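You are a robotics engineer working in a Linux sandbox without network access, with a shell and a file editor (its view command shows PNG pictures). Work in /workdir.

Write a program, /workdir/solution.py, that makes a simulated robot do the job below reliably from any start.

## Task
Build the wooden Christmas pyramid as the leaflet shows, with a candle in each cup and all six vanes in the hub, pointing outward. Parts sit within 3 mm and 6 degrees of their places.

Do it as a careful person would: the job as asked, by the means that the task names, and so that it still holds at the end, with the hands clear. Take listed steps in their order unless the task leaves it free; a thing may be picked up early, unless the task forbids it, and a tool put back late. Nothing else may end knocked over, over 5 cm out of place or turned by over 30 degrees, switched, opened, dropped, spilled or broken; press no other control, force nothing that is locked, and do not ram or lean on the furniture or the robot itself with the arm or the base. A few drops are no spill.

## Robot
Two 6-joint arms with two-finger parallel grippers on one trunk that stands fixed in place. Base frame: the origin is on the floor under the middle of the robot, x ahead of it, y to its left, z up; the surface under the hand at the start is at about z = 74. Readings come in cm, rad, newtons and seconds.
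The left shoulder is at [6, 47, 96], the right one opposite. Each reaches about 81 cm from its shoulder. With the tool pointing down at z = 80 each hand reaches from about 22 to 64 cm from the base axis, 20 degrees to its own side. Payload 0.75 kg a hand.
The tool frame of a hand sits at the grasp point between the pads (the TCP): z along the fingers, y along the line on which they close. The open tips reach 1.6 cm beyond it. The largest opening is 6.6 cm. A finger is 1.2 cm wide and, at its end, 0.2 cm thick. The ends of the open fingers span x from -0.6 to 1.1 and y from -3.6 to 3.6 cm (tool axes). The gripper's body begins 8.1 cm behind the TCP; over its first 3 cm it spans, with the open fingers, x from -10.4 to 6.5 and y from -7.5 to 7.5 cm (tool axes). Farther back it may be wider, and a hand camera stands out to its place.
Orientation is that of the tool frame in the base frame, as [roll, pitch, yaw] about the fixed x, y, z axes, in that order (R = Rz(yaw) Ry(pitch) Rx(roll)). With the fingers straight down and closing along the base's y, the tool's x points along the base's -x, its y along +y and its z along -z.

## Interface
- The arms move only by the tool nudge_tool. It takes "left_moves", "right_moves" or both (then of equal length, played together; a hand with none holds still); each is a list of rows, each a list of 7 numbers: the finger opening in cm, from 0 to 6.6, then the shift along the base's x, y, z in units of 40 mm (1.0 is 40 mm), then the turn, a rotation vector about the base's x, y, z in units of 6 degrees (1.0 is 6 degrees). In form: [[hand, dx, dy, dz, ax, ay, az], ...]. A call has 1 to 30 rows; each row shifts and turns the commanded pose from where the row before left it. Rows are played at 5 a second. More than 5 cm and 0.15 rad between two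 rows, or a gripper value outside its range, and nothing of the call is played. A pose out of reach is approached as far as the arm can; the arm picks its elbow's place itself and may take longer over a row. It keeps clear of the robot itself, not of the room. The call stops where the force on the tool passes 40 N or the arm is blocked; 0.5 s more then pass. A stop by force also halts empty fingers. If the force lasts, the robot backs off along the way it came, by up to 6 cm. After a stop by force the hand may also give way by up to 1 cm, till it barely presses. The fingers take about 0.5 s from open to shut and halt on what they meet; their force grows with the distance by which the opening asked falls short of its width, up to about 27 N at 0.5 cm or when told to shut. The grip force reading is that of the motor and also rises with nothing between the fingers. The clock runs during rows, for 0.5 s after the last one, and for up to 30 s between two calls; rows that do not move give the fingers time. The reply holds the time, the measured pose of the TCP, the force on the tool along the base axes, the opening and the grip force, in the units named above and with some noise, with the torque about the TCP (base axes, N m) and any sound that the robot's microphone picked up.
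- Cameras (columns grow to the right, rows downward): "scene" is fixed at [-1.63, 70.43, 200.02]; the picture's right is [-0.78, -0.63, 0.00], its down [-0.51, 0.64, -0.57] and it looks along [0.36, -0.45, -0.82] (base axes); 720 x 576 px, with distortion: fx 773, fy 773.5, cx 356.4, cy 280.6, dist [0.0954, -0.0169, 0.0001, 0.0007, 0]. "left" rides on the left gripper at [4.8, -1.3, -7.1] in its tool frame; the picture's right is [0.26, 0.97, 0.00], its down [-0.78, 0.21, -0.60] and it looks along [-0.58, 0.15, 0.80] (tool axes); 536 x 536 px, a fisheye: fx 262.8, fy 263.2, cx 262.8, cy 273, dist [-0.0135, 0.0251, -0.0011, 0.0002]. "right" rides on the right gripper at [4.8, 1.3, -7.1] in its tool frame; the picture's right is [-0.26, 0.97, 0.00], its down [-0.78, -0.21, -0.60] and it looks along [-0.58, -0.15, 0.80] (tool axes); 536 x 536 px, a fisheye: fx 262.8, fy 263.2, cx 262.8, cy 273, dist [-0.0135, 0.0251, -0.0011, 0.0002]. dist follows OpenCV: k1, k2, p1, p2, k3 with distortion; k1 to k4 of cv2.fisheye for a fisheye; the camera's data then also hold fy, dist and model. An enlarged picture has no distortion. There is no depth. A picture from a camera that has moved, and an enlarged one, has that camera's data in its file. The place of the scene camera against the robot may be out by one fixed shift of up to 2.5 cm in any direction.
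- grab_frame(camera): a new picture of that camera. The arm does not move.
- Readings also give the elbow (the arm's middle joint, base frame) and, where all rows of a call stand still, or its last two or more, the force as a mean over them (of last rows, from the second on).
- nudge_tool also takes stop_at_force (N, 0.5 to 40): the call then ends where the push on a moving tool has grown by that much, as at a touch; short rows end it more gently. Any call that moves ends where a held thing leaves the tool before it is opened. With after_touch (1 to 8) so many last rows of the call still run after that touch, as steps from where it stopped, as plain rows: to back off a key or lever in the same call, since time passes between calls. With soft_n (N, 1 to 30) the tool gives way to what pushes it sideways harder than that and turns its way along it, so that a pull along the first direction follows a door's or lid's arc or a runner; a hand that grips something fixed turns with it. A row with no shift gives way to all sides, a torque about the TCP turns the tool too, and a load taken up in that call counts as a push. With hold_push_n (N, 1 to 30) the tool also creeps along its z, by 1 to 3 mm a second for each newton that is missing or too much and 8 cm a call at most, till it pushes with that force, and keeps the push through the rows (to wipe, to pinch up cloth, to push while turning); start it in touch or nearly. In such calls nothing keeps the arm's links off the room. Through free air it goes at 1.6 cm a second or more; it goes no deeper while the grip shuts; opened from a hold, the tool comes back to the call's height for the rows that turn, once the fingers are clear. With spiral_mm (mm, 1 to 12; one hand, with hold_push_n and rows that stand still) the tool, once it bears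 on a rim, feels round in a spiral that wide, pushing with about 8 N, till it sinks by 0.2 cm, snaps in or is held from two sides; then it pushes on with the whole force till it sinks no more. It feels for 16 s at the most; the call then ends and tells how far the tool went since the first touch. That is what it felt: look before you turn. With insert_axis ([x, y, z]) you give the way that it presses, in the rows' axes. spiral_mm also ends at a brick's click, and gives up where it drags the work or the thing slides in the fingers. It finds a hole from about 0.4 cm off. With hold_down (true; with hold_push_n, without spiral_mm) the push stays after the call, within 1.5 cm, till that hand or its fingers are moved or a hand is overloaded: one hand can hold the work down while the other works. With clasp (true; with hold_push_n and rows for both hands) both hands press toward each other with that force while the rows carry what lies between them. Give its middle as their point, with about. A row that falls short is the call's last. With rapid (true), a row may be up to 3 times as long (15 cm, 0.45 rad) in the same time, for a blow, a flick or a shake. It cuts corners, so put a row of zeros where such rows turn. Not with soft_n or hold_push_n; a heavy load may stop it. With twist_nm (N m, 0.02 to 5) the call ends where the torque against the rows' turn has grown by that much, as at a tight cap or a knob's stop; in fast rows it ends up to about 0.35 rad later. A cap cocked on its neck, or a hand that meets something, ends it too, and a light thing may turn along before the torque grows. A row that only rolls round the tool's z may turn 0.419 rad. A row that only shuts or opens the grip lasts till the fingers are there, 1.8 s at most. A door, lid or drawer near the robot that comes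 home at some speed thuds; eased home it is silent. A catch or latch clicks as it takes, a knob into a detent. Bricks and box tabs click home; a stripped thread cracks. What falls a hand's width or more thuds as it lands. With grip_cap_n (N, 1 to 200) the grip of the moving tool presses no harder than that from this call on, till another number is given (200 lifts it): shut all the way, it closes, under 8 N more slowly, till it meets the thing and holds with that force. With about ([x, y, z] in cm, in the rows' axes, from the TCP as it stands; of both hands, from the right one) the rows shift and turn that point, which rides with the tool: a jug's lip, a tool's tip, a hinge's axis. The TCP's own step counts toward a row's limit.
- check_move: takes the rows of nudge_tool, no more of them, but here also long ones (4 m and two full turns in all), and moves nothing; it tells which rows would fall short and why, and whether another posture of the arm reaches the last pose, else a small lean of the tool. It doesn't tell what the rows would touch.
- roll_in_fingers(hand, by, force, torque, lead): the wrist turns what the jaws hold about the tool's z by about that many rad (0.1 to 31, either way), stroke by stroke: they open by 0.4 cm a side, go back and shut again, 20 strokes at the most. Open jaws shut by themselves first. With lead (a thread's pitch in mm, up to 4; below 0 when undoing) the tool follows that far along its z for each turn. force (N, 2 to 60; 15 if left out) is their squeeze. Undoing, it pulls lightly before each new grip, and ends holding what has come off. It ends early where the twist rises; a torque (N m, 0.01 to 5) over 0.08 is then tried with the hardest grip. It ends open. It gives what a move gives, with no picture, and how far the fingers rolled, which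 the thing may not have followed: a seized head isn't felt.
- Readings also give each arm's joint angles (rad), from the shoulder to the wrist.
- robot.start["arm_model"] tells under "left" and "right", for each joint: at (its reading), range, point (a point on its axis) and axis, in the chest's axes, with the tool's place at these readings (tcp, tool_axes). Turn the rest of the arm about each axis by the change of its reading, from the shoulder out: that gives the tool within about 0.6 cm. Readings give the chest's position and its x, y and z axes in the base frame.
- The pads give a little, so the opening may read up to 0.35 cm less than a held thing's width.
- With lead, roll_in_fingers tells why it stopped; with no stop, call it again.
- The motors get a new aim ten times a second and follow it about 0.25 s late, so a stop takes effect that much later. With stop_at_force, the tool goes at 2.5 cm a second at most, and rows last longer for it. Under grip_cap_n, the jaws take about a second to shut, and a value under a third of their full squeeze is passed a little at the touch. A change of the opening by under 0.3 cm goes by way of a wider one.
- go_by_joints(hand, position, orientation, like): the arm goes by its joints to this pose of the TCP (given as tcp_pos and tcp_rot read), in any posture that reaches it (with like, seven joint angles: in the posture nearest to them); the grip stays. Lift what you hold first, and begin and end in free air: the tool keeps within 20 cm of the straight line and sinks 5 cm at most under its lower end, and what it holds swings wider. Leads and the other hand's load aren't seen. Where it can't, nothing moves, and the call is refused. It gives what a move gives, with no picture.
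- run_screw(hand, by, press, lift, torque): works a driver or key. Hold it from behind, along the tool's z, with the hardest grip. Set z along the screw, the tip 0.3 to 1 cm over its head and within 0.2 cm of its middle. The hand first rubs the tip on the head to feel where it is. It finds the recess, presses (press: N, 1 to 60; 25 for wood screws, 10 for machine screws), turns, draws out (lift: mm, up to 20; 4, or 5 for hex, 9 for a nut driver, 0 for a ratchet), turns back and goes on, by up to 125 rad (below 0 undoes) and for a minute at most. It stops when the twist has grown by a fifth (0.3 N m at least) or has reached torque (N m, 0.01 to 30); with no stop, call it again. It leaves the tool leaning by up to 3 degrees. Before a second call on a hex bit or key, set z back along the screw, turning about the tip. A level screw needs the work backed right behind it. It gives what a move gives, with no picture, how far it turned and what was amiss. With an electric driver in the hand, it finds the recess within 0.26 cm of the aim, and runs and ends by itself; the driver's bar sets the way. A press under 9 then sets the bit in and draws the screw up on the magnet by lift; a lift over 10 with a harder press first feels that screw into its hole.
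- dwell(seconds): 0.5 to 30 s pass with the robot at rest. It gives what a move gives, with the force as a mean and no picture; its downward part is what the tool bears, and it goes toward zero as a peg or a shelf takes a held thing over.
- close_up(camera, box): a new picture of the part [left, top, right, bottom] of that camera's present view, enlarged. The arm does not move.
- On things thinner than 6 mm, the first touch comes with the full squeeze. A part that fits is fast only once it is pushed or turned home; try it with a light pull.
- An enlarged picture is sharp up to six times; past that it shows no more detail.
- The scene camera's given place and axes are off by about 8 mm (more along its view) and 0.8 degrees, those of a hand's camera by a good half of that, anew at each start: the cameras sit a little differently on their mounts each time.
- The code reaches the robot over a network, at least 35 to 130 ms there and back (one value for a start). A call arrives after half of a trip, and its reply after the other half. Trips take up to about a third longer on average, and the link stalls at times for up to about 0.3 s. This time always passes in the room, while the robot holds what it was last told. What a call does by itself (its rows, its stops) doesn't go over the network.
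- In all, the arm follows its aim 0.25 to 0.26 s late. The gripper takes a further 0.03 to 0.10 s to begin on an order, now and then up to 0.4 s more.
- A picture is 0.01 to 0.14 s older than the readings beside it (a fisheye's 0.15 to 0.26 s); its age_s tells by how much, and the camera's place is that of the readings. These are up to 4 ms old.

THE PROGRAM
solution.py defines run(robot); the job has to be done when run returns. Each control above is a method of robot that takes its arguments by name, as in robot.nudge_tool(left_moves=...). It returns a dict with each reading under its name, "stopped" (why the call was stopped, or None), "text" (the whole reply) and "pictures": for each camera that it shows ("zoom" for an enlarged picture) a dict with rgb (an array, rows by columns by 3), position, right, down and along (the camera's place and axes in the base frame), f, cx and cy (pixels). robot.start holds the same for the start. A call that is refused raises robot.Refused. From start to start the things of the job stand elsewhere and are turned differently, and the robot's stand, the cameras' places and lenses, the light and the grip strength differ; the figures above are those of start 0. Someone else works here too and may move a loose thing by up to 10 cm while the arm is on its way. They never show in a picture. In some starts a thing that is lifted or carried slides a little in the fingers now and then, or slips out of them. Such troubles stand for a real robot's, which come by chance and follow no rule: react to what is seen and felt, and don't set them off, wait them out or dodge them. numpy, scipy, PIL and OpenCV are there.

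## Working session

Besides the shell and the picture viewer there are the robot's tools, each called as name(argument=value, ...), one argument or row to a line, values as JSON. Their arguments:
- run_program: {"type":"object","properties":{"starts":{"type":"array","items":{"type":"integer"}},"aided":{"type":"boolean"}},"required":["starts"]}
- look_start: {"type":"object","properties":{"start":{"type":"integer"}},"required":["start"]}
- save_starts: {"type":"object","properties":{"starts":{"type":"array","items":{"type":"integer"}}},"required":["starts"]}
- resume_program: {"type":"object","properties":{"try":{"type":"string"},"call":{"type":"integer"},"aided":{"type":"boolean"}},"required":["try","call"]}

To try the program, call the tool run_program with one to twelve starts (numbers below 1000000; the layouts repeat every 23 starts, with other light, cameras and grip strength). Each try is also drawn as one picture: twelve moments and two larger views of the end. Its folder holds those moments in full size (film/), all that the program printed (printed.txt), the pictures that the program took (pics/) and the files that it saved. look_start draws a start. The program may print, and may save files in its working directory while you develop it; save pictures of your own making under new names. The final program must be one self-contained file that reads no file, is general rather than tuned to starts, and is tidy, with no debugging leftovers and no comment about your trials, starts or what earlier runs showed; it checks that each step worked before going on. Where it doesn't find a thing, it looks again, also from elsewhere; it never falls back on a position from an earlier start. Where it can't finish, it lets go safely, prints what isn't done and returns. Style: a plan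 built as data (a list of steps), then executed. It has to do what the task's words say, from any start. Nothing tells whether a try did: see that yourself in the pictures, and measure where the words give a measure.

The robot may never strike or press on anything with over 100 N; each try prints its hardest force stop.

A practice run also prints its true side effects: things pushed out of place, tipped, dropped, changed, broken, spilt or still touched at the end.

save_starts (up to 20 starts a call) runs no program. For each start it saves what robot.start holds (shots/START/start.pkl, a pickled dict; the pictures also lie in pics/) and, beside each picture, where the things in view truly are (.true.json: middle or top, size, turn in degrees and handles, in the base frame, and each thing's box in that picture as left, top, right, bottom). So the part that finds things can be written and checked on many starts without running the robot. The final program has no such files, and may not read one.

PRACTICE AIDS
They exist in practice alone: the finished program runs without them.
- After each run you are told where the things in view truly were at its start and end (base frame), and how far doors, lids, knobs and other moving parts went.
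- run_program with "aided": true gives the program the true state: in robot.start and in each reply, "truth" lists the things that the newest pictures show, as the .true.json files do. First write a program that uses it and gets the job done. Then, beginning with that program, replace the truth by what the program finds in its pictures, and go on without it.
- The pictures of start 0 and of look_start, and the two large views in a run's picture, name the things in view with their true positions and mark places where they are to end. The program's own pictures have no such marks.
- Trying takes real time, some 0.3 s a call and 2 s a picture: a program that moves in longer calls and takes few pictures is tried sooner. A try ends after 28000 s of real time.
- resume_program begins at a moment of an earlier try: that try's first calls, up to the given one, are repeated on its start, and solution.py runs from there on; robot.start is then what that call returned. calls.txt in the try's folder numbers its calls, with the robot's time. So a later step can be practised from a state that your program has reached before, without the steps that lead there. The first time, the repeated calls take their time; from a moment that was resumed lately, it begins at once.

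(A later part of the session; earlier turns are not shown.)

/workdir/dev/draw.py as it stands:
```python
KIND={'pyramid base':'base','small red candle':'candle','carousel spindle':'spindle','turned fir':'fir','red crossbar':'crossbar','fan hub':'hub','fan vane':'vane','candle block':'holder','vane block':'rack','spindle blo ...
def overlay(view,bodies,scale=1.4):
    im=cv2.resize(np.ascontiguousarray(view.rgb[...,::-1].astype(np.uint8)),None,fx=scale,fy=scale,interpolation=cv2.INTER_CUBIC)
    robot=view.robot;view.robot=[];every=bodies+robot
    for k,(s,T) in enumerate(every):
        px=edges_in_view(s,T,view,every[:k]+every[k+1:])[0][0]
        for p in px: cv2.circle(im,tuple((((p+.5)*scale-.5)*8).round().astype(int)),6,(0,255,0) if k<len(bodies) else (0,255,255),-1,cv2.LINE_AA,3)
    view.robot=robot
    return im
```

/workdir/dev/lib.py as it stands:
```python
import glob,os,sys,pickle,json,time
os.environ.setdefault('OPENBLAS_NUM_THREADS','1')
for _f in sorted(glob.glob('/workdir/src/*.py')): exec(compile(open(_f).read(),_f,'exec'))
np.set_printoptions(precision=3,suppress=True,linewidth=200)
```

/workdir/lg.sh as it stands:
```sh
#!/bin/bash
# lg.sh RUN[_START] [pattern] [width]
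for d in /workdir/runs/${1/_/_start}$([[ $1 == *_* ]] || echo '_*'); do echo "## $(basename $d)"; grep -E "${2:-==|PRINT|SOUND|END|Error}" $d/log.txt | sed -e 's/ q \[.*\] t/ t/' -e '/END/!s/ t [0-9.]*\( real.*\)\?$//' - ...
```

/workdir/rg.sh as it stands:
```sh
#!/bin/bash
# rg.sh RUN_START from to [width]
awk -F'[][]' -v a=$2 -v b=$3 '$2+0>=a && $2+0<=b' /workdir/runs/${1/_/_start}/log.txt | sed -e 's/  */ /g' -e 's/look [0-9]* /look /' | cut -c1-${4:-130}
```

run_program(
  starts=[2,19,1,13,17,3,7,12,15,16],
  aided=true,
)

```text
start 2: the program ran to its end; ended at 119 s after 67 calls; force stops 0; side effects: none; picture: runs/023_start2/film.png
truly, at the start (base frame, cm): pyramid base middle [57.2, 16.5, 83.0], turned -87.0 degrees; small red candle middle [41.2, 44.8, 78.1], turned -81.0 degrees; small red candle middle [41.9, 40.8, 78.1], turned -81.0 degrees; small red candle middle [42.5, 36.9, 78.1], turned -81.0 degrees; small red candle middle [43.1, 32.9, 78.1], turned -81.0 degrees; carousel spindle middle [55.9, 59.5, 83.4], turned -160.0 degrees; turned fir middle [60.1, 36.7, 78.0], turned -21.0 degrees; red crossbar middle [75.9, 36.8, 74.6], turned -91.0 degrees; fan hub middle [68.2, -13.3, 76.6], turned -43.0 degrees; fan vane middle [36.6, -15.3, 75.0], turned -100.0 degrees; fan vane middle [52.0, -1.0, 75.0], turned -51.0 degrees; fan vane middle [38.6, 13.2, 75.0], turned 95.0 degrees; fan vane middle [52.5, -33.1, 75.0], turned -124.0 degrees; fan vane middle [54.3, -14.0, 75.0], turned -97.0 degrees; fan vane middle [45.8, -23.8, 76.6], turned 0.0 degrees; vane block middle [41.6, -11.3, 75.3], turned -90.0 degrees
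truly, at the end (base frame, cm): pyramid base middle [56.9, 16.2, 83.0], turned -86.0 degrees; small red candle middle [41.2, 44.8, 78.1], turned -81.0 degrees; small red candle middle [41.9, 40.8, 78.1], turned -81.0 degrees; small red candle middle [42.5, 36.9, 78.1], turned -81.0 degrees; small red candle middle [43.1, 32.9, 78.1], turned -81.0 degrees; carousel spindle middle [55.9, 59.5, 83.4], turned -160.0 degrees; turned fir middle [60.1, 36.7, 78.0], turned -21.0 degrees; red crossbar middle [75.9, 36.8, 74.6], turned -91.0 degrees; fan hub middle [68.2, -13.3, 76.6], turned -43.0 degrees; fan vane middle [36.6, -15.3, 75.0], turned -100.0 degrees; fan vane middle [52.0, -1.0, 75.0], turned -51.0 degrees; fan vane middle [38.6, 13.2, 75.0], turned 95.0 degrees; fan vane middle [52.5, -33.1, 75.0], turned -124.0 degrees; fan vane middle [54.3, -14.0, 75.0], turned -97.0 degrees; fan vane middle [45.8, -23.8, 76.6], turned 0.0 degrees; vane block middle [41.6, -11.3, 75.3], turned -90.0 degrees
Setback: the base is not where it was
CRASH  thing.kind == "hub" else 2
                   ~~~~~~~~~~~~^^^^^^^^^^^^^^^^^^
  File "solution.py", line 1315, in usual_places
    seats += free_seats(cell, next(step for step in PLAN if step.part == kind))
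                              ~~~~^^^^^^^^^^^^^^^^^^^^^^^^^^^^^^^^^^^^^^^^^^^^
StopIteration

start 19: the program ran to its end; ended at 1767 s after 1213 calls; force stops 0; side effects: none; picture: runs/023_start19/film.png
truly, at the start (base frame, cm): pyramid base middle [56.5, 1.6, 83.0], turned -114.0 degrees; small red candle middle [34.4, 27.4, 78.1], turned -92.0 degrees; small red candle middle [34.3, 23.4, 78.1], turned -92.0 degrees; small red candle middle [34.2, 19.4, 78.1], turned -92.0 degrees; small red candle middle [34.1, 15.4, 78.1], turned -92.0 degrees; carousel spindle middle [65.5, 34.7, 83.4], turned -60.0 degrees; turned fir middle [36.1, 7.4, 78.0], turned -179.0 degrees; red crossbar middle [44.7, 30.4, 74.6], turned -83.0 degrees; fan hub middle [57.0, -20.6, 76.6], turned 88.0 degrees; fan vane middle [32.1, -7.0, 75.0], turned 152.0 degrees; fan vane middle [41.2, -21.5, 76.6], turned 0.0 degrees; fan vane middle [47.0, -33.2, 75.0], turned 53.0 degrees; fan vane middle [66.4, -32.1, 75.0], turned 111.0 degrees; fan vane middle [30.1, -24.8, 75.0], turned 81.0 degrees; fan vane middle [44.7, -48.0, 75.0], turned -168.0 degrees; candle block middle [34.2, 21.4, 75.0], turned -92.0 degrees
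truly, at the end (base frame, cm): pyramid base middle [52.0, 0.8, 83.0], turned -94.0 degrees; small red candle middle [45.0, -5.2, 79.8], turned 53.0 degrees; small red candle middle [46.0, 7.8, 79.8], turned -64.0 degrees; small red candle middle [58.0, -6.2, 79.8], turned -109.0 degrees; small red candle middle [59.1, 6.8, 79.8], turned -79.0 degrees; carousel spindle middle [52.1, 0.8, 86.1], turned -88.0 degrees; turned fir middle [52.1, 0.9, 82.6], turned -35.0 degrees; red crossbar middle [52.1, 0.8, 91.1], turned -94.0 degrees; fan hub middle [52.1, 0.8, 95.8], turned -29.0 degrees; fan vane middle [45.4, 4.4, 95.5], turned 153.0 degrees; fan vane middle [45.6, -3.1, 95.5], turned -149.0 degrees; fan vane middle [52.3, -6.8, 95.5], turned -89.0 degrees; fan vane middle [58.6, 4.8, 95.5], turned 31.0 degrees; fan vane middle [58.8, -2.7, 95.5], turned -27.0 degrees; fan vane middle [51.9, 8.4, 95.5], turned 91.0 degrees; vane block middle [37.0, -29.0, 75.3], turned -90.0 degrees
Setback: the vane is not where it was
The pyramid is built.

start 1: the program ran to its end; ended at 2010 s after 1257 calls; force stops 0; side effects: none; picture: runs/023_start1/film.png
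truly, at the start (base frame, cm): pyramid base middle [52.9, 11.3, 83.0], turned -167.0 degrees; small red candle middle [32.8, 41.7, 78.1], turned -74.0 degrees; small red candle middle [33.9, 37.8, 78.1], turned -74.0 degrees; small red candle middle [35.0, 34.0, 78.1], turned -74.0 degrees; small red candle middle [36.1, 30.1, 78.1], turned -74.0 degrees; carousel spindle middle [50.3, 43.9, 84.4], turned -89.0 degrees; turned fir middle [63.3, 30.7, 78.0], turned -76.0 degrees; red crossbar middle [67.5, 45.6, 74.6], turned -149.0 degrees; fan hub middle [64.5, -9.1, 76.6], turned -3.0 degrees; fan vane middle [46.8, -11.7, 75.0], turned 90.0 degrees; fan vane middle [34.2, 18.9, 75.0], turned -110.0 degrees; fan vane middle [32.7, -32.8, 75.0], turned -101.0 degrees; fan vane middle [35.8, -6.6, 76.0], turned -96.0 degrees; fan vane middle [57.1, -21.1, 75.0], turned -178.0 degrees; fan vane middle [43.2, -34.5, 75.3], turned 85.0 degrees; candle block middle [34.5, 35.9, 75.0], turned -74.0 degrees
truly, at the end (base frame, cm): pyramid base middle [53.9, 17.6, 83.0], turned -163.0 degrees; small red candle middle [58.2, 25.8, 79.8], turned -149.0 degrees; small red candle middle [62.1, 13.3, 79.8], turned 17.0 degrees; small red candle middle [49.6, 9.5, 79.8], turned -58.0 degrees; small red candle middle [45.7, 21.9, 79.8], turned -43.0 degrees; carousel spindle middle [53.9, 17.6, 86.1], turned -78.0 degrees; turned fir middle [53.9, 17.6, 82.6], turned -97.0 degrees; red crossbar middle [54.0, 17.6, 91.1], turned -163.0 degrees; fan hub middle [53.9, 17.7, 95.8], turned -147.0 degrees; fan vane middle [60.2, 21.8, 95.5], turned 33.0 degrees; fan vane middle [54.4, 10.1, 95.5], turned -86.0 degrees; fan vane middle [53.4, 25.2, 95.5], turned 93.0 degrees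; fan vane middle [47.0, 20.9, 95.5], turned 156.0 degrees; fan vane middle [60.7, 14.3, 95.5], turned -27.0 degrees; fan vane middle [47.5, 13.5, 95.5], turned -147.0 degrees; candle block middle [34.7, 35.8, 75.0], turned -75.0 degrees
Setback: the base is not where it was
Setback: the vane is not where it was
Setback: the candle is not where it was
The pyramid is built.

start 13: the program ran to its end; ended at 1908 s after 1200 calls; force stops 0; side effects: none; picture: runs/023_start13/film.png
truly, at the start (base frame, cm): pyramid base middle [55.5, -1.4, 83.0], turned 106.0 degrees; small red candle middle [33.7, 28.2, 78.1], turned -83.0 degrees; small red candle middle [34.1, 24.2, 78.1], turned -83.0 degrees; small red candle middle [34.6, 20.2, 78.1], turned -83.0 degrees; small red candle middle [35.0, 16.2, 78.1], turned -83.0 degrees; carousel spindle middle [65.6, 33.2, 83.4], turned -29.0 degrees; turned fir middle [36.7, -2.7, 78.0], turned 6.0 degrees; red crossbar middle [62.3, 16.8, 74.6], turned 10.0 degrees; fan hub middle [63.1, -25.6, 76.6], turned 24.0 degrees; fan vane middle [47.0, -27.7, 75.0], turned 75.0 degrees; fan vane middle [35.4, -17.5, 75.0], turned 59.0 degrees; fan vane middle [40.0, -57.2, 75.0], turned -162.0 degrees; fan vane middle [64.3, -38.4, 75.0], turned -46.0 degrees; fan vane middle [46.2, -44.1, 75.0], turned 80.0 degrees; fan vane middle [54.1, -41.1, 75.0], turned -93.0 degrees; vane block middle [37.1, -32.3, 75.3], turned -99.0 degrees
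truly, at the end (base frame, cm): pyramid base middle [52.0, -1.2, 83.0], turned 85.0 degrees; small red candle middle [44.9, -7.1, 79.8], turned 115.0 degrees; small red candle middle [57.9, -8.2, 79.8], turned -97.0 degrees; small red candle middle [59.1, 4.7, 79.8], turned -66.0 degrees; small red candle middle [46.1, 5.9, 79.8], turned -98.0 degrees; carousel spindle middle [52.0, -1.2, 86.1], turned -113.0 degrees; turned fir middle [52.1, -1.2, 82.6], turned -118.0 degrees; red crossbar middle [52.1, -1.2, 91.1], turned -95.0 degrees; fan hub middle [52.0, -1.2, 95.8], turned 80.0 degrees; fan vane middle [44.8, -3.5, 95.5], turned -162.0 degrees; fan vane middle [46.2, 3.8, 95.5], turned 140.0 degrees; fan vane middle [50.6, -8.6, 95.5], turned -100.0 degrees; fan vane middle [53.3, 6.3, 95.5], turned 80.0 degrees; fan vane middle [57.7, -6.1, 95.5], turned -40.0 degrees; fan vane middle [59.1, 1.3, 95.5], turned 18.0 degrees; vane block middle [37.1, -32.3, 75.3], turned -99.0 degrees
The pyramid is built.

start 17: the program ran to its end; ended at 549 s after 407 calls; force stops 0; side effects: none; picture: runs/023_start17/film.png
truly, at the start (base frame, cm): pyramid base middle [59.5, 6.6, 83.0], turned 89.0 degrees; small red candle middle [39.5, 41.6, 78.1], turned -86.0 degrees; small red candle middle [39.8, 37.6, 78.1], turned -86.0 degrees; small red candle middle [40.1, 33.7, 78.1], turned -86.0 degrees; small red candle middle [40.4, 29.7, 78.1], turned -86.0 degrees; carousel spindle middle [50.5, 35.0, 84.4], turned -98.0 degrees; turned fir middle [58.2, 23.2, 78.0], turned -99.0 degrees; red crossbar middle [66.7, 34.4, 74.6], turned -89.0 degrees; fan hub middle [63.0, -12.2, 76.6], turned 170.0 degrees; fan vane middle [49.2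, -12.6, 76.6], turned -3.0 degrees; fan vane middle [51.7, -22.2, 75.0], turned -10.0 degrees; fan vane middle [38.0, -18.1, 75.0], turned -101.0 degrees; fan vane middle [72.8, -29.6, 75.0], turned 169.0 degrees; fan vane middle [38.1, 6.5, 75.0], turned 51.0 degrees; fan vane middle [47.7, -47.2, 75.0], turned -128.0 degrees; candle block middle [39.9, 35.6, 75.0], turned -86.0 degrees
truly, at the end (base frame, cm): pyramid base middle [56.2, 5.2, 83.0], turned 92.0 degrees; small red candle middle [39.5, 41.6, 78.1], turned -86.0 degrees; small red candle middle [39.8, 37.6, 78.1], turned -86.0 degrees; small red candle middle [40.1, 33.7, 78.1], turned -86.0 degrees; small red candle middle [40.4, 29.7, 78.1], turned -86.0 degrees; carousel spindle middle [50.5, 35.0, 84.4], turned -98.0 degrees; turned fir middle [58.2, 23.2, 78.0], turned -99.0 degrees; red crossbar middle [66.7, 34.4, 74.6], turned -89.0 degrees; fan hub middle [63.0, -12.2, 76.6], turned 170.0 degrees; fan vane middle [49.2, -12.6, 76.6], turned -3.0 degrees; fan vane middle [51.7, -22.2, 75.0], turned -10.0 degrees; fan vane middle [38.0, -18.1, 75.0], turned -101.0 degrees; fan vane middle [72.8, -29.6, 75.0], turned 169.0 degrees; fan vane middle [38.1, 6.5, 75.0], turned 51.0 degrees; fan vane middle [47.7, -47.2, 75.0], turned -128.0 degrees; candle block middle [39.9, 35.6, 75.0], turned -86.0 degrees
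Not done: candle 1 in a cup, candle 2 in a cup, candle 3 in a cup, candle 4 in a cup, spindle in the bearing, fir over the spindle, crossbar on the posts, hub on the spindle, vane 1 in the hub, vane 2 in the hub, vane 3 in the hub, vane 4 in the hub, vane 5 in the hub, vane 6 in the hub

start 3: the program ran to its end; ended at 172 s after 96 calls; force stops 0; side effects: pyr candle2 is still touched; pyr base is still touched; picture: runs/023_start3/film.png
truly, at the start (base frame, cm): pyramid base middle [59.5, 11.7, 83.0], turned -103.0 degrees; small red candle middle [39.1, 44.3, 78.1], turned -95.0 degrees; small red candle middle [38.8, 40.3, 78.1], turned -95.0 degrees; small red candle middle [38.5, 36.3, 78.1], turned -95.0 degrees; small red candle middle [38.2, 32.3, 78.1], turned -95.0 degrees; carousel spindle middle [49.9, 52.9, 83.9], turned -22.0 degrees; turned fir middle [41.2, 9.0, 78.0], turned -88.0 degrees; red crossbar middle [57.0, 30.5, 74.6], turned -18.0 degrees; fan hub middle [58.3, -21.9, 76.6], turned -70.0 degrees; fan vane middle [56.2, -13.3, 75.0], turned 174.0 degrees; fan vane middle [44.5, -5.6, 76.6], turned 0.0 degrees; fan vane middle [44.4, -10.6, 76.6], turned 0.0 degrees; fan vane middle [48.2, -25.4, 75.0], turned -83.0 degrees; fan vane middle [60.7, -35.7, 75.0], turned -52.0 degrees; fan vane middle [47.0, -43.7, 75.0], turned -124.0 degrees; candle block middle [38.7, 38.3, 75.0], turned -95.0 degrees
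truly, at the end (base frame, cm): pyramid base middle [55.9, 9.1, 83.0], turned -99.0 degrees; small red candle middle [39.1, 44.3, 78.1], turned -95.0 degrees; small red candle middle [38.8, 40.3, 78.1], turned -95.0 degrees; small red candle middle [64.5, 19.4, 83.7], turned 109.0 degrees; small red candle middle [38.2, 32.3, 78.1], turned -95.0 degrees; carousel spindle middle [49.9, 52.9, 83.9], turned -22.0 degrees; turned fir middle [41.2, 9.0, 78.0], turned -88.0 degrees; red crossbar middle [57.0, 30.5, 74.6], turned -18.0 degrees; fan hub middle [58.3, -21.9, 76.6], turned -70.0 degrees; fan vane middle [56.2, -13.3, 75.0], turned 174.0 degrees; fan vane middle [44.5, -5.6, 76.6], turned 0.0 degrees; fan vane middle [44.4, -10.6, 76.6], turned 0.0 degrees; fan vane middle [48.2, -25.4, 75.0], turned -83.0 degrees; fan vane middle [60.7, -35.7, 75.0], turned -52.0 degrees; fan vane middle [47.0, -43.7, 75.0], turned -124.0 degrees; spindle block middle [57.0, 42.0, 75.0], turned -90.0 degrees
Setback: the base is not where it was
CRASH  thing.kind == "hub" else 2
                   ~~~~~~~~~~~~^^^^^^^^^^^^^^^^^^
  File "solution.py", line 1315, in usual_places
    seats += free_seats(cell, next(step for step in PLAN if step.part == kind))
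                              ~~~~^^^^^^^^^^^^^^^^^^^^^^^^^^^^^^^^^^^^^^^^^^^^
StopIteration

start 7: the program ran to its end; ended at 2942 s after 1724 calls; force stops 0; side effects: pyr hub on the floor; pyr vane0 on the floor; pyr vane1 on the floor; pyr vane2 on the floor; pyr vane3 on the floor; pyr vane4 on the floor; picture: runs/023_start7/film.png
truly, at the start (base frame, cm): pyramid base middle [55.8, 2.8, 83.0], turned -89.0 degrees; small red candle middle [33.7, 35.2, 78.1], turned -78.0 degrees; small red candle middle [34.5, 31.3, 78.1], turned -78.0 degrees; small red candle middle [35.4, 27.4, 78.1], turned -78.0 degrees; small red candle middle [36.3, 23.5, 78.1], turned -78.0 degrees; carousel spindle middle [49.2, 41.8, 83.9], turned 141.0 degrees; turned fir middle [32.1, 9.8, 78.0], turned -159.0 degrees; red crossbar middle [65.3, 31.5, 74.6], turned -134.0 degrees; fan hub middle [58.2, -18.2, 76.6], turned -53.0 degrees; fan vane middle [35.0, -7.7, 75.0], turned 133.0 degrees; fan vane middle [44.4, -19.7, 75.0], turned 97.0 degrees; fan vane middle [43.0, -49.1, 75.0], turned -2.0 degrees; fan vane middle [41.2, -31.5, 76.6], turned 0.0 degrees; fan vane middle [62.8, -33.8, 75.0], turned 109.0 degrees; fan vane middle [37.5, -43.3, 76.0], turned 0.0 degrees; vane block middle [37.0, -29.0, 75.3], turned -90.0 degrees
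truly, at the end (base frame, cm): pyramid base middle [53.0, 3.2, 83.0], turned -84.0 degrees; small red candle middle [45.8, 8.9, 79.8], turned 172.0 degrees; small red candle middle [58.7, 10.4, 79.8], turned 111.0 degrees; small red candle middle [60.2, -2.5, 79.8], turned -143.0 degrees; small red candle middle [47.2, -4.0, 79.8], turned 5.0 degrees; carousel spindle middle [53.0, 3.2, 86.1], turned -129.0 degrees; turned fir middle [53.0, 3.1, 82.6], turned -44.0 degrees; red crossbar middle [53.0, 3.2, 91.1], turned 96.0 degrees; fan hub middle [12.8, -46.9, 2.6], turned 114.0 degrees; fan vane middle [9.6, -40.0, 2.3], turned 115.0 degrees; fan vane middle [14.6, -35.7, 1.3], turned -45.0 degrees; fan vane middle [-8.8, -28.8, 1.3], turned -159.0 degrees; fan vane middle [16.2, -53.7, 2.3], turned -62.0 degrees; fan vane middle [17.3, -40.8, 2.3], turned 52.0 degrees; candle block middle [34.9, 29.3, 75.0], turned -78.0 degrees; vane block middle [37.0, -29.0, 75.3], turned -90.0 degrees
Setback: the vane does not sit right
Setback: the hub is not where it was
Setback: the hub is not where it was
Setback: the hub is nowhere to be seen
Setback: the hub is not where it was
Setback: the hub is not where it was
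Setback: the vane is nowhere to be seen
Setback: the hub is not where it was
Setback: the hub is nowhere to be seen
Setback: the hub is not where it was
Setback: the hub is nowhere to be seen
Setback: the hub is not where it was
Setback: the hub is nowhere to be seen
Setback: the hub is not where it was
Setback: the hub is nowhere to be seen
Setback: the hub is not where it was
Setback: the hub is nowhere to be seen
Setback: the hub is not where it was
Setback: the hub is nowhere to be seen
Setback: the hub is not where it was
Not done: hub on the spindle, vane 4 in the hub, vane 5 in the hub, vane 6 in the hub

start 12: the program ran to its end; ended at 896 s after 340 calls; force stops 0; side effects: none; picture: runs/023_start12/film.png
truly, at the start (base frame, cm): pyramid base middle [50.2, 2.2, 83.0], turned -100.0 degrees; small red candle middle [34.3, 36.8, 78.1], turned -87.0 degrees; small red candle middle [34.5, 32.8, 78.1], turned -87.0 degrees; small red candle middle [34.7, 28.8, 78.1], turned -87.0 degrees; small red candle middle [34.9, 24.8, 78.1], turned -87.0 degrees; carousel spindle middle [46.4, 41.3, 83.9], turned 80.0 degrees; turned fir middle [43.3, 22.7, 78.0], turned 42.0 degrees; red crossbar middle [73.9, 32.3, 74.6], turned -40.0 degrees; fan hub middle [54.8, -20.3, 76.6], turned 129.0 degrees; fan vane middle [42.0, -13.9, 75.0], turned -31.0 degrees; fan vane middle [31.4, -31.2, 75.0], turned -106.0 degrees; fan vane middle [65.3, -20.1, 75.0], turned 89.0 degrees; fan vane middle [41.2, -31.5, 76.6], turned 0.0 degrees; fan vane middle [54.5, -38.5, 75.0], turned 159.0 degrees; fan vane middle [55.5, -53.7, 75.0], turned 24.0 degrees; candle block middle [34.6, 30.8, 75.0], turned -87.0 degrees
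truly, at the end (base frame, cm): pyramid base middle [50.2, 2.2, 83.0], turned -100.0 degrees; small red candle middle [34.3, 36.8, 78.1], turned -87.0 degrees; small red candle middle [34.5, 32.8, 78.1], turned -87.0 degrees; small red candle middle [34.7, 28.8, 78.1], turned -87.0 degrees; small red candle middle [57.8, 7.5, 79.8], turned 140.0 degrees; carousel spindle middle [46.4, 41.3, 83.9], turned 80.0 degrees; turned fir middle [43.3, 22.7, 78.0], turned 42.0 degrees; red crossbar middle [73.9, 32.3, 74.6], turned -40.0 degrees; fan hub middle [54.8, -20.3, 76.6], turned 129.0 degrees; fan vane middle [42.0, -13.9, 75.0], turned -31.0 degrees; fan vane middle [31.4, -31.2, 75.0], turned -106.0 degrees; fan vane middle [65.3, -20.1, 75.0], turned 89.0 degrees; fan vane middle [41.2, -31.5, 76.6], turned 0.0 degrees; fan vane middle [54.5, -38.5, 75.0], turned 159.0 degrees; fan vane middle [55.5, -53.7, 75.0], turned 24.0 degrees; candle block middle [34.6, 30.8, 75.0], turned -87.0 degrees
Setback: the candle is not where it was
Setback: the candle is not where it was
Setback: the candle is not where it was
Setback: the candle is not where it was
Setback: the candle is not where it was
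Setback: the candle is not where it was
Setback: the candle is not where it was
Setback: the candle is not where it was
Setback: the candle is not where it was
Setback: the candle is not where it was
Setback: the candle is not where it was
Setback: the candle is not where it was
Not done: candle 2 in a cup, candle 3 in a cup, candle 4 in a cup, spindle in the bearing, fir over the spindle, crossbar on the posts, hub on the spindle, vane 1 in the hub, vane 2 in the hub, vane 3 in the hub, vane 4 in the hub, vane 5 in the hub, vane 6 in the hub

start 15: the program ran to its end; ended at 1771 s after 1143 calls; force stops 0; side effects: none; picture: runs/023_start15/film.png
truly, at the start (base frame, cm): pyramid base middle [54.4, 6.8, 83.0], turned 1.0 degrees; small red candle middle [35.3, 42.2, 78.1], turned -83.0 degrees; small red candle middle [35.7, 38.3, 78.1], turned -83.0 degrees; small red candle middle [36.2, 34.3, 78.1], turned -83.0 degrees; small red candle middle [36.6, 30.3, 78.1], turned -83.0 degrees; carousel spindle middle [69.5, 44.1, 83.9], turned -14.0 degrees; turned fir middle [55.8, 26.3, 78.0], turned 130.0 degrees; red crossbar middle [71.2, 28.2, 74.6], turned -48.0 degrees; fan hub middle [54.2, -16.5, 76.6], turned -66.0 degrees; fan vane middle [37.2, -3.5, 75.0], turned -132.0 degrees; fan vane middle [34.8, 16.9, 75.0], turned 165.0 degrees; fan vane middle [42.7, -29.3, 75.0], turned 85.0 degrees; fan vane middle [54.1, -40.1, 75.0], turned -9.0 degrees; fan vane middle [32.2, -22.6, 75.0], turned -98.0 degrees; fan vane middle [54.0, -35.8, 75.0], turned 172.0 degrees; vane block middle [37.0, -24.0, 75.3], turned -90.0 degrees
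truly, at the end (base frame, cm): pyramid base middle [52.3, 7.6, 83.0], turned 0.0 degrees; small red candle middle [58.8, 14.1, 79.8], turned -45.0 degrees; small red candle middle [45.8, 1.1, 79.8], turned 90.0 degrees; small red candle middle [45.8, 14.1, 79.8], turned -14.0 degrees; small red candle middle [58.8, 1.1, 79.8], turned -120.0 degrees; carousel spindle middle [52.3, 7.6, 86.1], turned -1.0 degrees; turned fir middle [52.3, 7.6, 82.6], turned 123.0 degrees; red crossbar middle [52.3, 7.5, 91.1], turned 0.0 degrees; fan hub middle [52.3, 7.7, 95.8], turned 22.0 degrees; fan vane middle [58.3, 3.0, 95.5], turned -38.0 degrees; fan vane middle [59.4, 10.5, 95.5], turned 22.0 degrees; fan vane middle [51.3, 0.2, 95.5], turned -98.0 degrees; fan vane middle [53.4, 15.2, 95.5], turned 82.0 degrees; fan vane middle [45.3, 4.8, 95.5], turned -158.0 degrees; fan vane middle [46.2, 12.2, 95.5], turned 145.0 degrees; candle block middle [36.2, 36.3, 75.0], turned -83.0 degrees
The pyramid is built.

start 16: the program ran to its end; ended at 1819 s after 1303 calls; force stops 0; side effects: none; picture: runs/023_start16/film.png
truly, at the start (base frame, cm): pyramid base middle [47.0, 5.0, 83.0], turned -90.0 degrees; small red candle middle [27.3, 33.6, 78.1], turned -82.0 degrees; small red candle middle [27.9, 29.7, 78.1], turned -82.0 degrees; small red candle middle [28.4, 25.7, 78.1], turned -82.0 degrees; small red candle middle [29.0, 21.8, 78.1], turned -82.0 degrees; carousel spindle middle [40.2, 24.2, 83.9], turned -150.0 degrees; turned fir middle [63.6, 12.7, 78.0], turned 80.0 degrees; red crossbar middle [67.2, 33.2, 74.6], turned 17.0 degrees; fan hub middle [57.9, -19.6, 76.6], turned 51.0 degrees; fan vane middle [30.1, 1.9, 75.0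], turned -137.0 degrees; fan vane middle [46.8, -13.8, 75.0], turned -82.0 degrees; fan vane middle [62.1, -31.8, 75.0], turned -36.0 degrees; fan vane middle [35.4, -25.0, 76.6], turned 2.0 degrees; fan vane middle [48.5, -32.8, 75.0], turned -30.0 degrees; fan vane middle [35.7, -35.0, 76.6], turned 2.0 degrees; candle block middle [28.1, 27.7, 75.0], turned -82.0 degrees
truly, at the end (base frame, cm): pyramid base middle [47.0, 5.0, 83.0], turned -90.0 degrees; small red candle middle [40.5, -1.6, 79.8], turned -44.0 degrees; small red candle middle [53.6, 11.4, 79.8], turned 91.0 degrees; small red candle middle [53.5, -1.5, 79.8], turned -75.0 degrees; small red candle middle [40.6, 11.5, 79.8], turned -44.0 degrees; carousel spindle middle [47.0, 5.0, 86.1], turned -153.0 degrees; turned fir middle [47.1, 5.0, 82.6], turned 159.0 degrees; red crossbar middle [47.0, 4.9, 91.1], turned -90.0 degrees; fan hub middle [47.0, 5.0, 95.8], turned -172.0 degrees; fan vane middle [54.6, 6.0, 95.5], turned 8.0 degrees; fan vane middle [39.6, 3.8, 95.5], turned -170.0 degrees; fan vane middle [44.2, -2.0, 95.5], turned -112.0 degrees; fan vane middle [49.9, 12.0, 95.5], turned 68.0 degrees; fan vane middle [51.7, -1.0, 95.5], turned -52.0 degrees; fan vane middle [42.4, 11.0, 95.5], turned 128.0 degrees; candle block middle [28.3, 27.7, 75.0], turned -81.0 degrees
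The pyramid is built.
```

```bash
cd /workdir; ./rg.sh 023_2 40 70; echo; ./rg.sh 023_3 60 100; echo; ./lg.sh 023_17 | cut -c1-900; ./rg.sh 023_17 60 110
```

```text
[40] look r bas:70/1.5mm/0.1d bas:71/0.9mm/0.1d lea:93/1.8mm/0.2d fir:68/1.7mm/0.1d cro:55/1.4mm/0.1d spi:69/0.2mm/0.1d rac:72/1.4
[40] == missing []
[40] == slide_base t 65.9
[44] look l bas:90/0.9mm/0.1d
[46] look l bas:88/0.1mm/0.0d lea:100/1.0mm/0.1d cro:83/0.6mm/0.0d rac:77/0.4mm/0.1d hub:84/0.7mm/0.0d van:74/0.2mm/0.0d van:94/0.
[49] look l bas:89/0.6mm/0.1d
[52] look l bas:90/0.2mm/0.0d
[53] went [ 4.9 -5. -20.8] miss [-0.6 -1.1 0. ] F [-5.4 4.4 2.3]
[55] settle 2 [-0.39 -0.86 0.02]
[56] jaws l 0 2.1 moved [-0.47 -0.64 0.1 ] [ 3.3 -1.2 0.9]
[58] went [ 1.1 -5.2 0.1] miss [-4.6 -3.4 -0.1] F [-5.2 6.6 1.5]
[60] jaws l 2.55 2.57 moved [-0.31 -0.55 0.12] [-3.1 3.5 0.2]
[63] look l bas:22/0.0mm/0.0d
[63] PRINT Setback: the base is not where it was
[63] == look_for base t 116.6
[65] look l
[67] look r
[67] -> False base est [54.43 17.74 83.05] tilt 0 TRUE [56.9, 16.2, 83.0] yaw -86.0 tilt 0
[67] == missing ['base']
[67] Traceback (most recent call last):
[67] END undone 14 real 131 cpu 17

[60] look l bas:86/1.5mm/0.7d
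[60] == pick candle left w 1.4 tilt 60 camup skew 0 q [ 0.76 0.73 1.78 -0.74 1.49 -0.49] t 117.1 real 158 cpu 27
[63] look l can:93/1.5mm/0.5d
[65] look l spi:86/1.5mm/0.2d hol:94/1.0mm/0.1d can:89/0.6mm/0.4d can:87/1.1mm/0.4d can:83/0.6mm/0.4d can:74/0.3mm/0.1d sta:98/0.4
[68] look l can:90/0.9mm/0.2d
[71] look l can:90/0.4mm/0.0d
[72] went [ 2. 17.4 -12.9] miss [0.3 0.6 0.9] F [ 0.7 -2.5 1.5]
[73] jaws l 0 1.26 moved [-0.01 0.19 -0.09] [-0.1 -0.1 4.4]
[76] look l can:89/1.4mm/0.2d
[76] -> candle est [38.12 36.35 81.46] tilt 1 TRUE [38.6, 36.2, 81.5] yaw -95.0 tilt 0
[76] == seat candle left w 1.4 tilt 60 camup skew 0 q [0.19 0.95 1.21 1.34 0.88 1.21] t 140.6 real 173 cpu 27
[80] look l bas:84/1.6mm/0.3d
[82] look l bas:81/0.2mm/0.0d lea:99/0.9mm/0.2d fir:84/0.6mm/0.0d cro:100/0.4mm/0.0d rac:59/0.6mm/0.1d can:84/0.7mm/0.1d hub:71/0.
[87] settle 2 [1.25 0.12 0.62]
[89] look l bas:- can:85/0.4mm/0.5d
[91] look r bas:10/0.0mm/0.0d can:96/4.4mm/0.7d
[91] -> candle est [63.75 19.34 83.45] tilt 1 TRUE [64.4, 19.4, 83.6] yaw 109.0 tilt 1
[91] PRINT Setback: the base is not where it was
[92] jaws l 0 1.26 moved [0.27 0.15 0.78] [ 0.5 -0.6 -2.8]
[92] == look_for base t 169.4
[94] look l
[96] look r
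[96] -> False base est [56.1 14.19 83.05] tilt 0 TRUE [55.9, 9.1, 83.0] yaw -99.0 tilt 0
[96] == missing ['base']
[96] Traceback (most recent call last):
[96] END undone 14 real 205 cpu 29

## 023_start17
[0] survey  [40] missing ['stand'] [40] slide_base  [61] slide_base  [75] slide_base  [89] slide_base  [108] slide_base  [125] slide_base  [142] slide_base  [156] slide_base  [172] slide_base  [186] slide_base  [200] slide_base  [214] slide_base  [228] slide_base  [244] slide_base  [261] slide_base  [275] slide_base  [290] slide_base  [304] slide_base  [318] slide_base  [332] slide_base  [346] slide_base  [360] slide_base  [374] slide_base  [388] slide_base  [406] withdraw  [407] PRINT Not done: candle 1 in a cup, candle 2 in a cup, candle 3 in a cup, candle 4 in a cup, spindle in the bearing, fir over [407] END undone 14 real 485 cpu 75
[61] look l bas:74/2.8mm/1.5d
[61] == slide_base t 115.5
[64] look l bas:81/0.3mm/0.1d
[67] look l bas:72/0.2mm/0.0d
[68] went [ 5.1 -3.9 -21.7] miss [-0.5 0.1 -1. ] F [-5.5 4.9 2. ]
[69] jaws l 0 2.04 moved [ 0.16 -0.48 -0.13] [-8.3 5.7 4. ]
[70] went [-2. -0.5 0.1] miss [-11.3 -13. -0.1] F [ 9.9 -3.4 -4.2]
[72] jaws l 2.55 2.52 moved [-0.85 -0.29 -0.23] [-2.5 0.7 -0.2]
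[75] look l bas:81/1.9mm/1.1d
[75] == slide_base t 134.5
[78] look l bas:80/0.3mm/0.0d
[81] look l bas:72/0.2mm/0.0d
[82] went [ 6.1 -5.5 -19.1] miss [-0.4 0.3 -1.5] F [-6. 5.4 1.9]
[83] jaws l 0 2.0 moved [ 0.06 -0.35 0.33] [-6.6 5.4 2.2]
[84] went [-1.9 -0.7 -0.1] miss [ -9.9 -12.2 0.1] F [ 5.2 -0.2 -3.9]
[86] jaws l 2.5 2.5 moved [-0.58 -0.37 -0.01] [-2. 1.2 -0.6]
[89] look l bas:80/2.2mm/1.0d
[89] == slide_base t 153.2
[92] look l bas:79/0.2mm/0.0d
[95] look l bas:70/0.4mm/0.0d
[96] went [ 5.2 -6.6 -20.4] miss [-0. 1. -0.3] F [-4.2 4.3 2.3]
[101] settle 5 [-0. 0.94 0.15]
[102] jaws l 0 1.99 moved [-0.06 0.1 0.19] [ 4.8 -4.4 -0.3]
[103] went [-0.7 -0.2 -0. ] miss [ -9.3 -12.1 0. ] F [-1.5 5.7 1.7]
[105] jaws l 2.5 2.5 moved [0.31 0.21 0.11] [ 0.6 -0.8 -1.5]
[108] look l bas:78/1.8mm/1.0d
[108] == slide_base t 176.7
```

```bash
cd /workdir; ./lg.sh 023_12 | cut -c1-1200; ./lg.sh 023_7 | cut -c1-4200; ./lg.sh 023 'MOVED|slide_base' 70| cut -c1-300
```

```text
## 023_start12
[0] survey  [116] missing ['rack', 'hub', 'vane', 'vane', 'vane', 'vane', 'vane'] [116] pick candle left w 1.4 tilt 59 camup  [133] seat candle left w 1.4 tilt 59 camup  [169] ! candle is not where it was [169] look_for candle [185] missing ['rack', 'hub', 'vane', 'vane', 'vane', 'vane', 'vane'] [185] ! candle is not where it was [185] look_for candle [199] missing ['rack', 'hub', 'vane', 'vane', 'vane', 'vane', 'vane'] [199] ! candle is not where it was [199] look_for candle [212] missing ['rack', 'hub', 'vane', 'vane', 'vane', 'vane', 'vane'] [212] ! candle is not where it was [212] look_for candle [226] missing ['rack', 'hub', 'vane', 'vane', 'vane', 'vane', 'vane'] [226] ! candle is not where it was [226] look_for candle [240] missing ['rack', 'hub', 'vane', 'vane', 'vane', 'vane', 'vane'] [240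] ! candle is not where it was [240] look_for candle [253] missing ['rack', 'hub', 'vane', 'vane', 'vane', 'vane', 'vane'] [253] ! candle is not where it was [253] look_for candle [267] missing ['rack', 'hub', 'vane', 'vane', 'vane', 'vane', 'vane'] [267] ! candle is not where it was [267] look_for candle [281] missing ['rack', 'hub', 'vane', 'vane', 'vane', 'vane', 'vane'] [281] ! candle
## 023_start7
[0] survey  [40] missing [] [40] slide_base  [61] pick candle left w 1.4 tilt 0  [77] lay candle left w 1.4 tilt 1  [93] pick candle right w 1.4 tilt 60  [110] seat candle right w 1.4 tilt 59  [159] pick candle left w 1.4 tilt 50 camup  [176] seat candle left w 1.4 tilt 49 camup  [212] pick candle left w 1.4 tilt 30  [231] seat candle left w 1.4 tilt 29  [283] pick candle left w 1.4 tilt 1  [300] seat candle left w 1.4 tilt 1  [334] pick spindle left w 1.0 tilt 45 camup  [352] seat spindle left w 1.0 tilt 45 camup  [405] pick fir left w 2.6 tilt 50 camup  [424] seat fir left w 2.6 tilt 50 camup  [467] pick crossbar left w 2.6 tilt 36 camup  [486] seat crossbar left w 2.6 tilt 36 camup  [551] pick hub right w 2.2 tilt 56  [570] seat hub right w 2.2 tilt 56  [605] pick vane right w 0.26 tilt 18 skew 62 [626] pass vane right w 0.26 tilt 90 skew 62 [651] seat vane left w 1.2 tilt 21  [701] pick vane right w 0.26 tilt 47 camup  [719] pass vane right w 0.26 tilt 68  [747] seat vane left w 1.2 tilt 41  [784] turn_hub hub 71 [801] pick vane right w 0.26 tilt 24 skew 22 [826] pass vane right w 0.26 tilt 42 camup skew 22 [855] seat vane left w 1.2 tilt 21  [905] turn_hub hub -75 [922] turn_hub hub -75 [933] pick vane left w 0.26 tilt 27 skew 22 [955] pass vane left w 0.26 tilt 57 camup skew 22 [979] seat vane right w 1.2 tilt 38  [1013] pick vane right w 1.2 tilt 34 camup  [1031] lay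 vane right w 1.2 tilt 45 camup  [1049] pick vane right w 0.26 tilt 45  [1065] pass vane right w 0.26 tilt 92 camup  [1090] seat vane left w 1.2 tilt 29  [1131] turn_hub hub -75 [1151] pick vane right w 1.2 tilt 2  [1168] pass vane right w 1.2 tilt 115 camup  [1194] pass vane left w 0.26 tilt 82 camup  [1221] seat vane right w 1.2 tilt 38  [1269] ! vane does not sit right [1269] pick vane right w 1.2 tilt 42  [1288] seat vane right w 1.2 tilt 40  [1294] ! hub is not where it was [1295] look_for hub [1315] missing [] [1315] rake hub [1315] ! hub is not where it was [1316] look_for hub [1331] missing ['hub'] [1331] ! hub is nowhere to be seen [1332] ! hub is not where it was [1333] look_for hub [1343] SOUND heard: thud, thud, thud [1351] missing [] [1351] pick hub right w 2.2 tilt 73  [1353] SOUND heard: thud, thud, thud [1356] ! hub is not where it was [1357] look_for vane [1409] missing ['hub', 'vane', 'vane', 'vane'] [1409] ! vane is nowhere to be seen [1409] ! hub is not where it was [1409] look_for hub [1462] missing ['hub', 'vane', 'vane', 'vane'] [1462] ! hub is nowhere to be seen [1462] ! hub is not where it was [1462] look_for hub [1513] missing ['hub', 'vane', 'vane', 'vane'] [1513] ! hub is nowhere to be seen [1513] ! hub is not where it was [1513] look_for hub [1566] missing ['hub', 'vane', 'vane', 'vane'] [1566] ! hub is nowhere to be seen [1566] ! hub is not where it was [1566] look_for hub [1618] missing ['hub', 'vane', 'vane', 'vane'] [1618] ! hub is nowhere to be seen [1618] ! hub is not where it was [1618] look_for hub [1670] missing ['hub', 'vane', 'vane', 'vane'] [1670] ! hub is nowhere to be seen [1670] ! hub is not where it was [1670] look_for hub [1723] missing ['hub', 'vane', 'vane', 'vane'] [1723] ! hub is nowhere to be seen [1723] ! hub is not where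 it was [1723] withdraw  [1724] PRINT Not done: hub on the spindle, vane 4 in the hub, vane 5 in the hub, vane 6 in the hub [1724] END undone 4 real 2419 cpu 297
## 023_start1
[40] slide_base  [42] MOVED base [52.9, 11.3, 83.0] [57.2, 16.4, 83.0] hands [56. 20. 9 [48] slide_base 
## 023_start12

## 023_start13
[40] slide_base 
## 023_start15
[40] slide_base 
## 023_start16

## 023_start17
[40] slide_base  [61] slide_base  [75] slide_base  [89] slide_base  [108] slide_base  [125] slide_base  [142] slide_base  [156] slide_base  [172] slide_base  [186] slide_base  [200] slide_base  [214] slide_base  [228] slide_base  [244] slide_base  [261] slide_base  [275] slide_base  [290] slide_base
## 023_start19
[40] slide_base 
## 023_start2
[40] slide_base 
## 023_start3
[40] slide_base 
## 023_start7
[40] slide_base 
```

```bash
cd /workdir; ./rg.sh 023_7 1221 1296 150
```

```text
[1221] look r van:97/0.4mm/0.2d
[1221] -> vane est [ 43.3 -19.53 93.79] tilt 39 TRUE [43.6, -19.6, 93.8] yaw -174.0 tilt 39
[1221] == seat vane right w 1.2 tilt 38 skew 0 q [ 0.86 0.64 1.03 -0.13 0.83 0.19] t 1800.8 real 1535 cpu 104
[1226] look r hub:90/0.2mm/0.5d
[1228] look r bas:66/0.3mm/0.1d lea:91/1.6mm/0.2d cro:95/0.1mm/0.0d can:81/0.2mm/0.0d hub:59/0.1mm/0.1d sta:91/0.8mm/0.1d van:80/0.0mm/0.0d van:81/1.4
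[1232] settle 2 [ 0.24 -0.76 0.81]
[1234] look r hub:89/0.6mm/0.4d van:88/0.1mm/0.1d
[1236] look l hub:88/0.6mm/0.9d van:92/0.5mm/0.3d
[1239] settle 3 [-0.3 0.57 -2.37]
[1241] look r hub:95/0.2mm/0.2d van:89/0.1mm/0.2d
[1243] look l hub:85/0.2mm/0.4d van:90/0.2mm/0.2d
[1246] lined up above 0.6 off 1.0
[1247] went [-0.2 0.9 -2.1] miss [-0.1 -0.3 -1.4] F [6.4 6.8 1.3]
[1248] went [-0.3 -0.3 -2.6] miss [ 0.1 -0.1 -0.9] F [5.8 6.8 1.3]
[1249] went [-0.2 -0. -4.2] miss [ 0.2 -0.2 0.7] F [5.6 5.4 0.3]
[1249] lower 1.96 -> 1.08 (1.30) True
[1250] went [-0.2 -0.8 -6.6] miss [0.3 0.4 2.1] F [7.4 7.9 1.5]
[1251] went [-0.1 0.6 -4.7] miss [ 0.2 -0.5 0.2] F [4. 3.1 2.7]
[1252] went [ 0.7 0.4 -0.6] miss [-0.6 -1.2 -3.9] F [1.7 3.3 6.7]
[1253] went [-0.4 -0. -0.4] miss [-0.2 -1.2 -4. ] F [-1.1 -1.2 5.6]
[1253] lower 1.08 -> -0.14 (-1.50) False
[1255] jaws r 1.59 1.6 moved [-0.33 -0.45 -0.11] [-1.9 -3.1 -2.2]
[1258] look r hub:70/2.0mm/8.7d van:92/9.4mm/8.3d
[1260] look l hub:82/0.9mm/0.3d van:89/0.3mm/0.9d
[1265] look l hub:77/0.6mm/0.3d van:91/0.9mm/0.3d
[1269] look r hub:91/0.8mm/0.9d van:96/0.5mm/0.7d
[1269] -> vane est [46.8 -1.57 95.58] tilt 2 TRUE [47.1, -1.7, 95.5] yaw -139.0 tilt 2
[1269] PRINT Setback: the vane does not sit right
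[1269] == pick vane right w 1.2 tilt 42 skew 0 q [ 0.87 0.58 1.16 -0.18 0.67 0.26] t 1887.2 real 1602 cpu 106
[1272] look r van:95/0.7mm/0.5d
[1274] look r bas:80/1.3mm/0.1d lea:78/0.5mm/0.1d fir:46/0.2mm/0.0d cro:90/0.7mm/0.2d spi:93/0.1mm/0.0d can:63/0.1mm/0.0d hub:71/0.5mm/0.4d sta:92/0.1
[1277] look r van:95/0.4mm/0.5d
[1280] look r van:96/0.3mm/0.3d
[1281] went [ 12.9 7.2 -17.4] miss [ 1. -0.6 -0.5] F [-5.6 -5.6 -1.3]
[1284] settle 3 [0.14 0.32 0.7 ]
[1285] jaws r 0 1.09 moved [0.07 0.42 0.2 ] [1.2 1.9 0.1]
[1288] look r van:78/0.3mm/0.1d
[1288] -> vane est [46.73 -1.72 98.34] tilt 2 TRUE [47.1, -1.8, 98.3] yaw -140.0 tilt 1
[1288] == seat vane right w 1.2 tilt 40 skew 0 q [ 0.87 0.61 1.1 -0.15 0.75 0.23] t 1910.8 real 1621 cpu 107
[1292] look r hub:- van:78/0.1mm/0.2d
[1294] look l hub:8/0.0mm/0.0d van:67/0.9mm/0.3d
[1294] -> vane est [46.87 -1.52 99.69] tilt 0 TRUE [47.3, -1.6, 99.7] yaw -140.0 tilt 1
[1294] PRINT Setback: the hub is not where it was
[1295] jaws r 0 1.09 moved [-0.04 0.05 -0. ] [-3.8 -5.2 -0.9]
[1295] == look_for hub t 1923.0
```

```bash
cd /workdir; ./rg.sh 023_12 0 116 260 | grep -v "look [lr]$"; ls runs/023_start12/o | sort -n | head -40 | paste -sd' '; cat sh.py; cat dev/det.py
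```

```text
[0] == survey t 0
[78] look r bas:74/3.2mm/0.2d bas:70/0.6mm/0.1d lea:88/2.2mm/0.1d cro:73/1.1mm/0.1d van:86/1.0mm/0.1d
[116] look r lea:90/1.5mm/0.1d hol:87/0.7mm/0.0d van:82/0.2mm/0.0d
[116] == missing ['rack', 'hub', 'vane', 'vane', 'vane', 'vane', 'vane']
[116] == pick candle left w 1.4 tilt 59 camup skew 0 q [ 1.09 0.76 1.7 -0.78 1.48 -0.55] t 257.1 real 301 cpu 110
6.jpg 9.jpg 12.jpg 15.jpg 18.jpg 21.jpg 25.jpg 28.jpg 31.jpg 34.jpg 37.jpg 40.jpg 44.jpg 47.jpg 50.jpg 53.jpg 56.jpg 59.jpg 63.jpg 66.jpg 69.jpg 72.jpg 75.jpg 78.jpg 82.jpg 85.jpg 88.jpg 91.jpg 94.jpg 97.jpg 101.jpg 104.jpg 107.jpg 110.jpg 113.jpg 116.jpg 120.jpg 122.jpg 125.jpg 128.jpg
import sys,cv2,numpy as np
run=sys.argv[1].replace('_','_start');cols=int(sys.argv[2]);size=int(sys.argv[3])
ims=[cv2.resize(cv2.imread(f'/workdir/runs/{run}/o/{n}.jpg'),(size,size),interpolation=cv2.INTER_AREA) for n in sys.argv[4:]]
ims+=[0*ims[0]]*(-len(ims)%cols)
cv2.imwrite('/workdir/m.png',np.vstack([np.hstack(ims[i:i+cols]) for i in range(0,len(ims),cols)]))
exec(open('/workdir/dev/lib.py').read())
exec(open('/workdir/dev/draw.py').read())
class Fake:
    def __init__(s,start): s.start=start
Arm.glide=lambda *a:None
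MARK=[];_find=Search.find
def find(s,shape,*a):
    r=_find(s,shape,*a);MARK.append((shape,r));return r
Search.find=find
def go(st,show=False):
    global overview
    start,log,truth=pickle.load(open(f'/workdir/runs/017_start{st}/log.pkl','rb'));t0=time.time();MARK.clear()
    cell=Cell(Fake(start));views=[]
    for h,p,r in log:
        v=View(p);v.arm=cell.arms[h];v.readings=r;views.append(v)
    def overview(arm,stray):
        if stray: raise Setback
        return [v for v in views if v.arm is arm]
    try: survey(cell)
    except Setback: print('INCOMPLETE')
    out=[];E=[]
    for t in cell.things:
        E.append(min([t.middle-u['centre'] for u in truth if KIND[u['name']]==t.kind!='leaflet'],key=norm,default=np.full(3,np.nan)))
    med=np.nanmedian(E,0)
    for t,e in zip(cell.things,E):
        m=min([r for s,r in MARK if s is t.shape and r[1] is not None],key=lambda r:norm(r[1][:3,3]-t.T[:3,3]))[0];e=norm(e-med)
        out.append(f"{t.kind[:3]} {m*100:.0f}/{e*10:.0f}"+'!!'*int(e>.75))
    print(st,med.round(2),' '.join(out),'%.1fs'%(time.time()-t0),[(k,round(float(r[0]),2)) for s,r in MARK for k in SHAPES if SHAPES[k] is s and r[0]<FOUND])
    if show:
        ims=[overlay(views[i],cell.bodies(),1.2) for i in (1,5,8,11)];cv2.imwrite('/workdir/m.png',np.vstack([np.hstack(ims[:2]),np.hstack(ims[2:])]))
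    pickle.dump(([(t.kind,t.T) for t in cell.things],cell.table),open(f'/workdir/dev/world{st}.pkl','wb'))
    return cell
if __name__=='__main__':
    for st in sys.argv[1:]: go(st,len(sys.argv)==2)
```

```bash
cd /workdir; python3 sh.py 023_12 3 450 12 25 31 37 107 113; cp m.png m1.png; python3 sh.py 023_7 3 450 1241 1243 1258 1260 1265 1269
```

```text
(no output)
```

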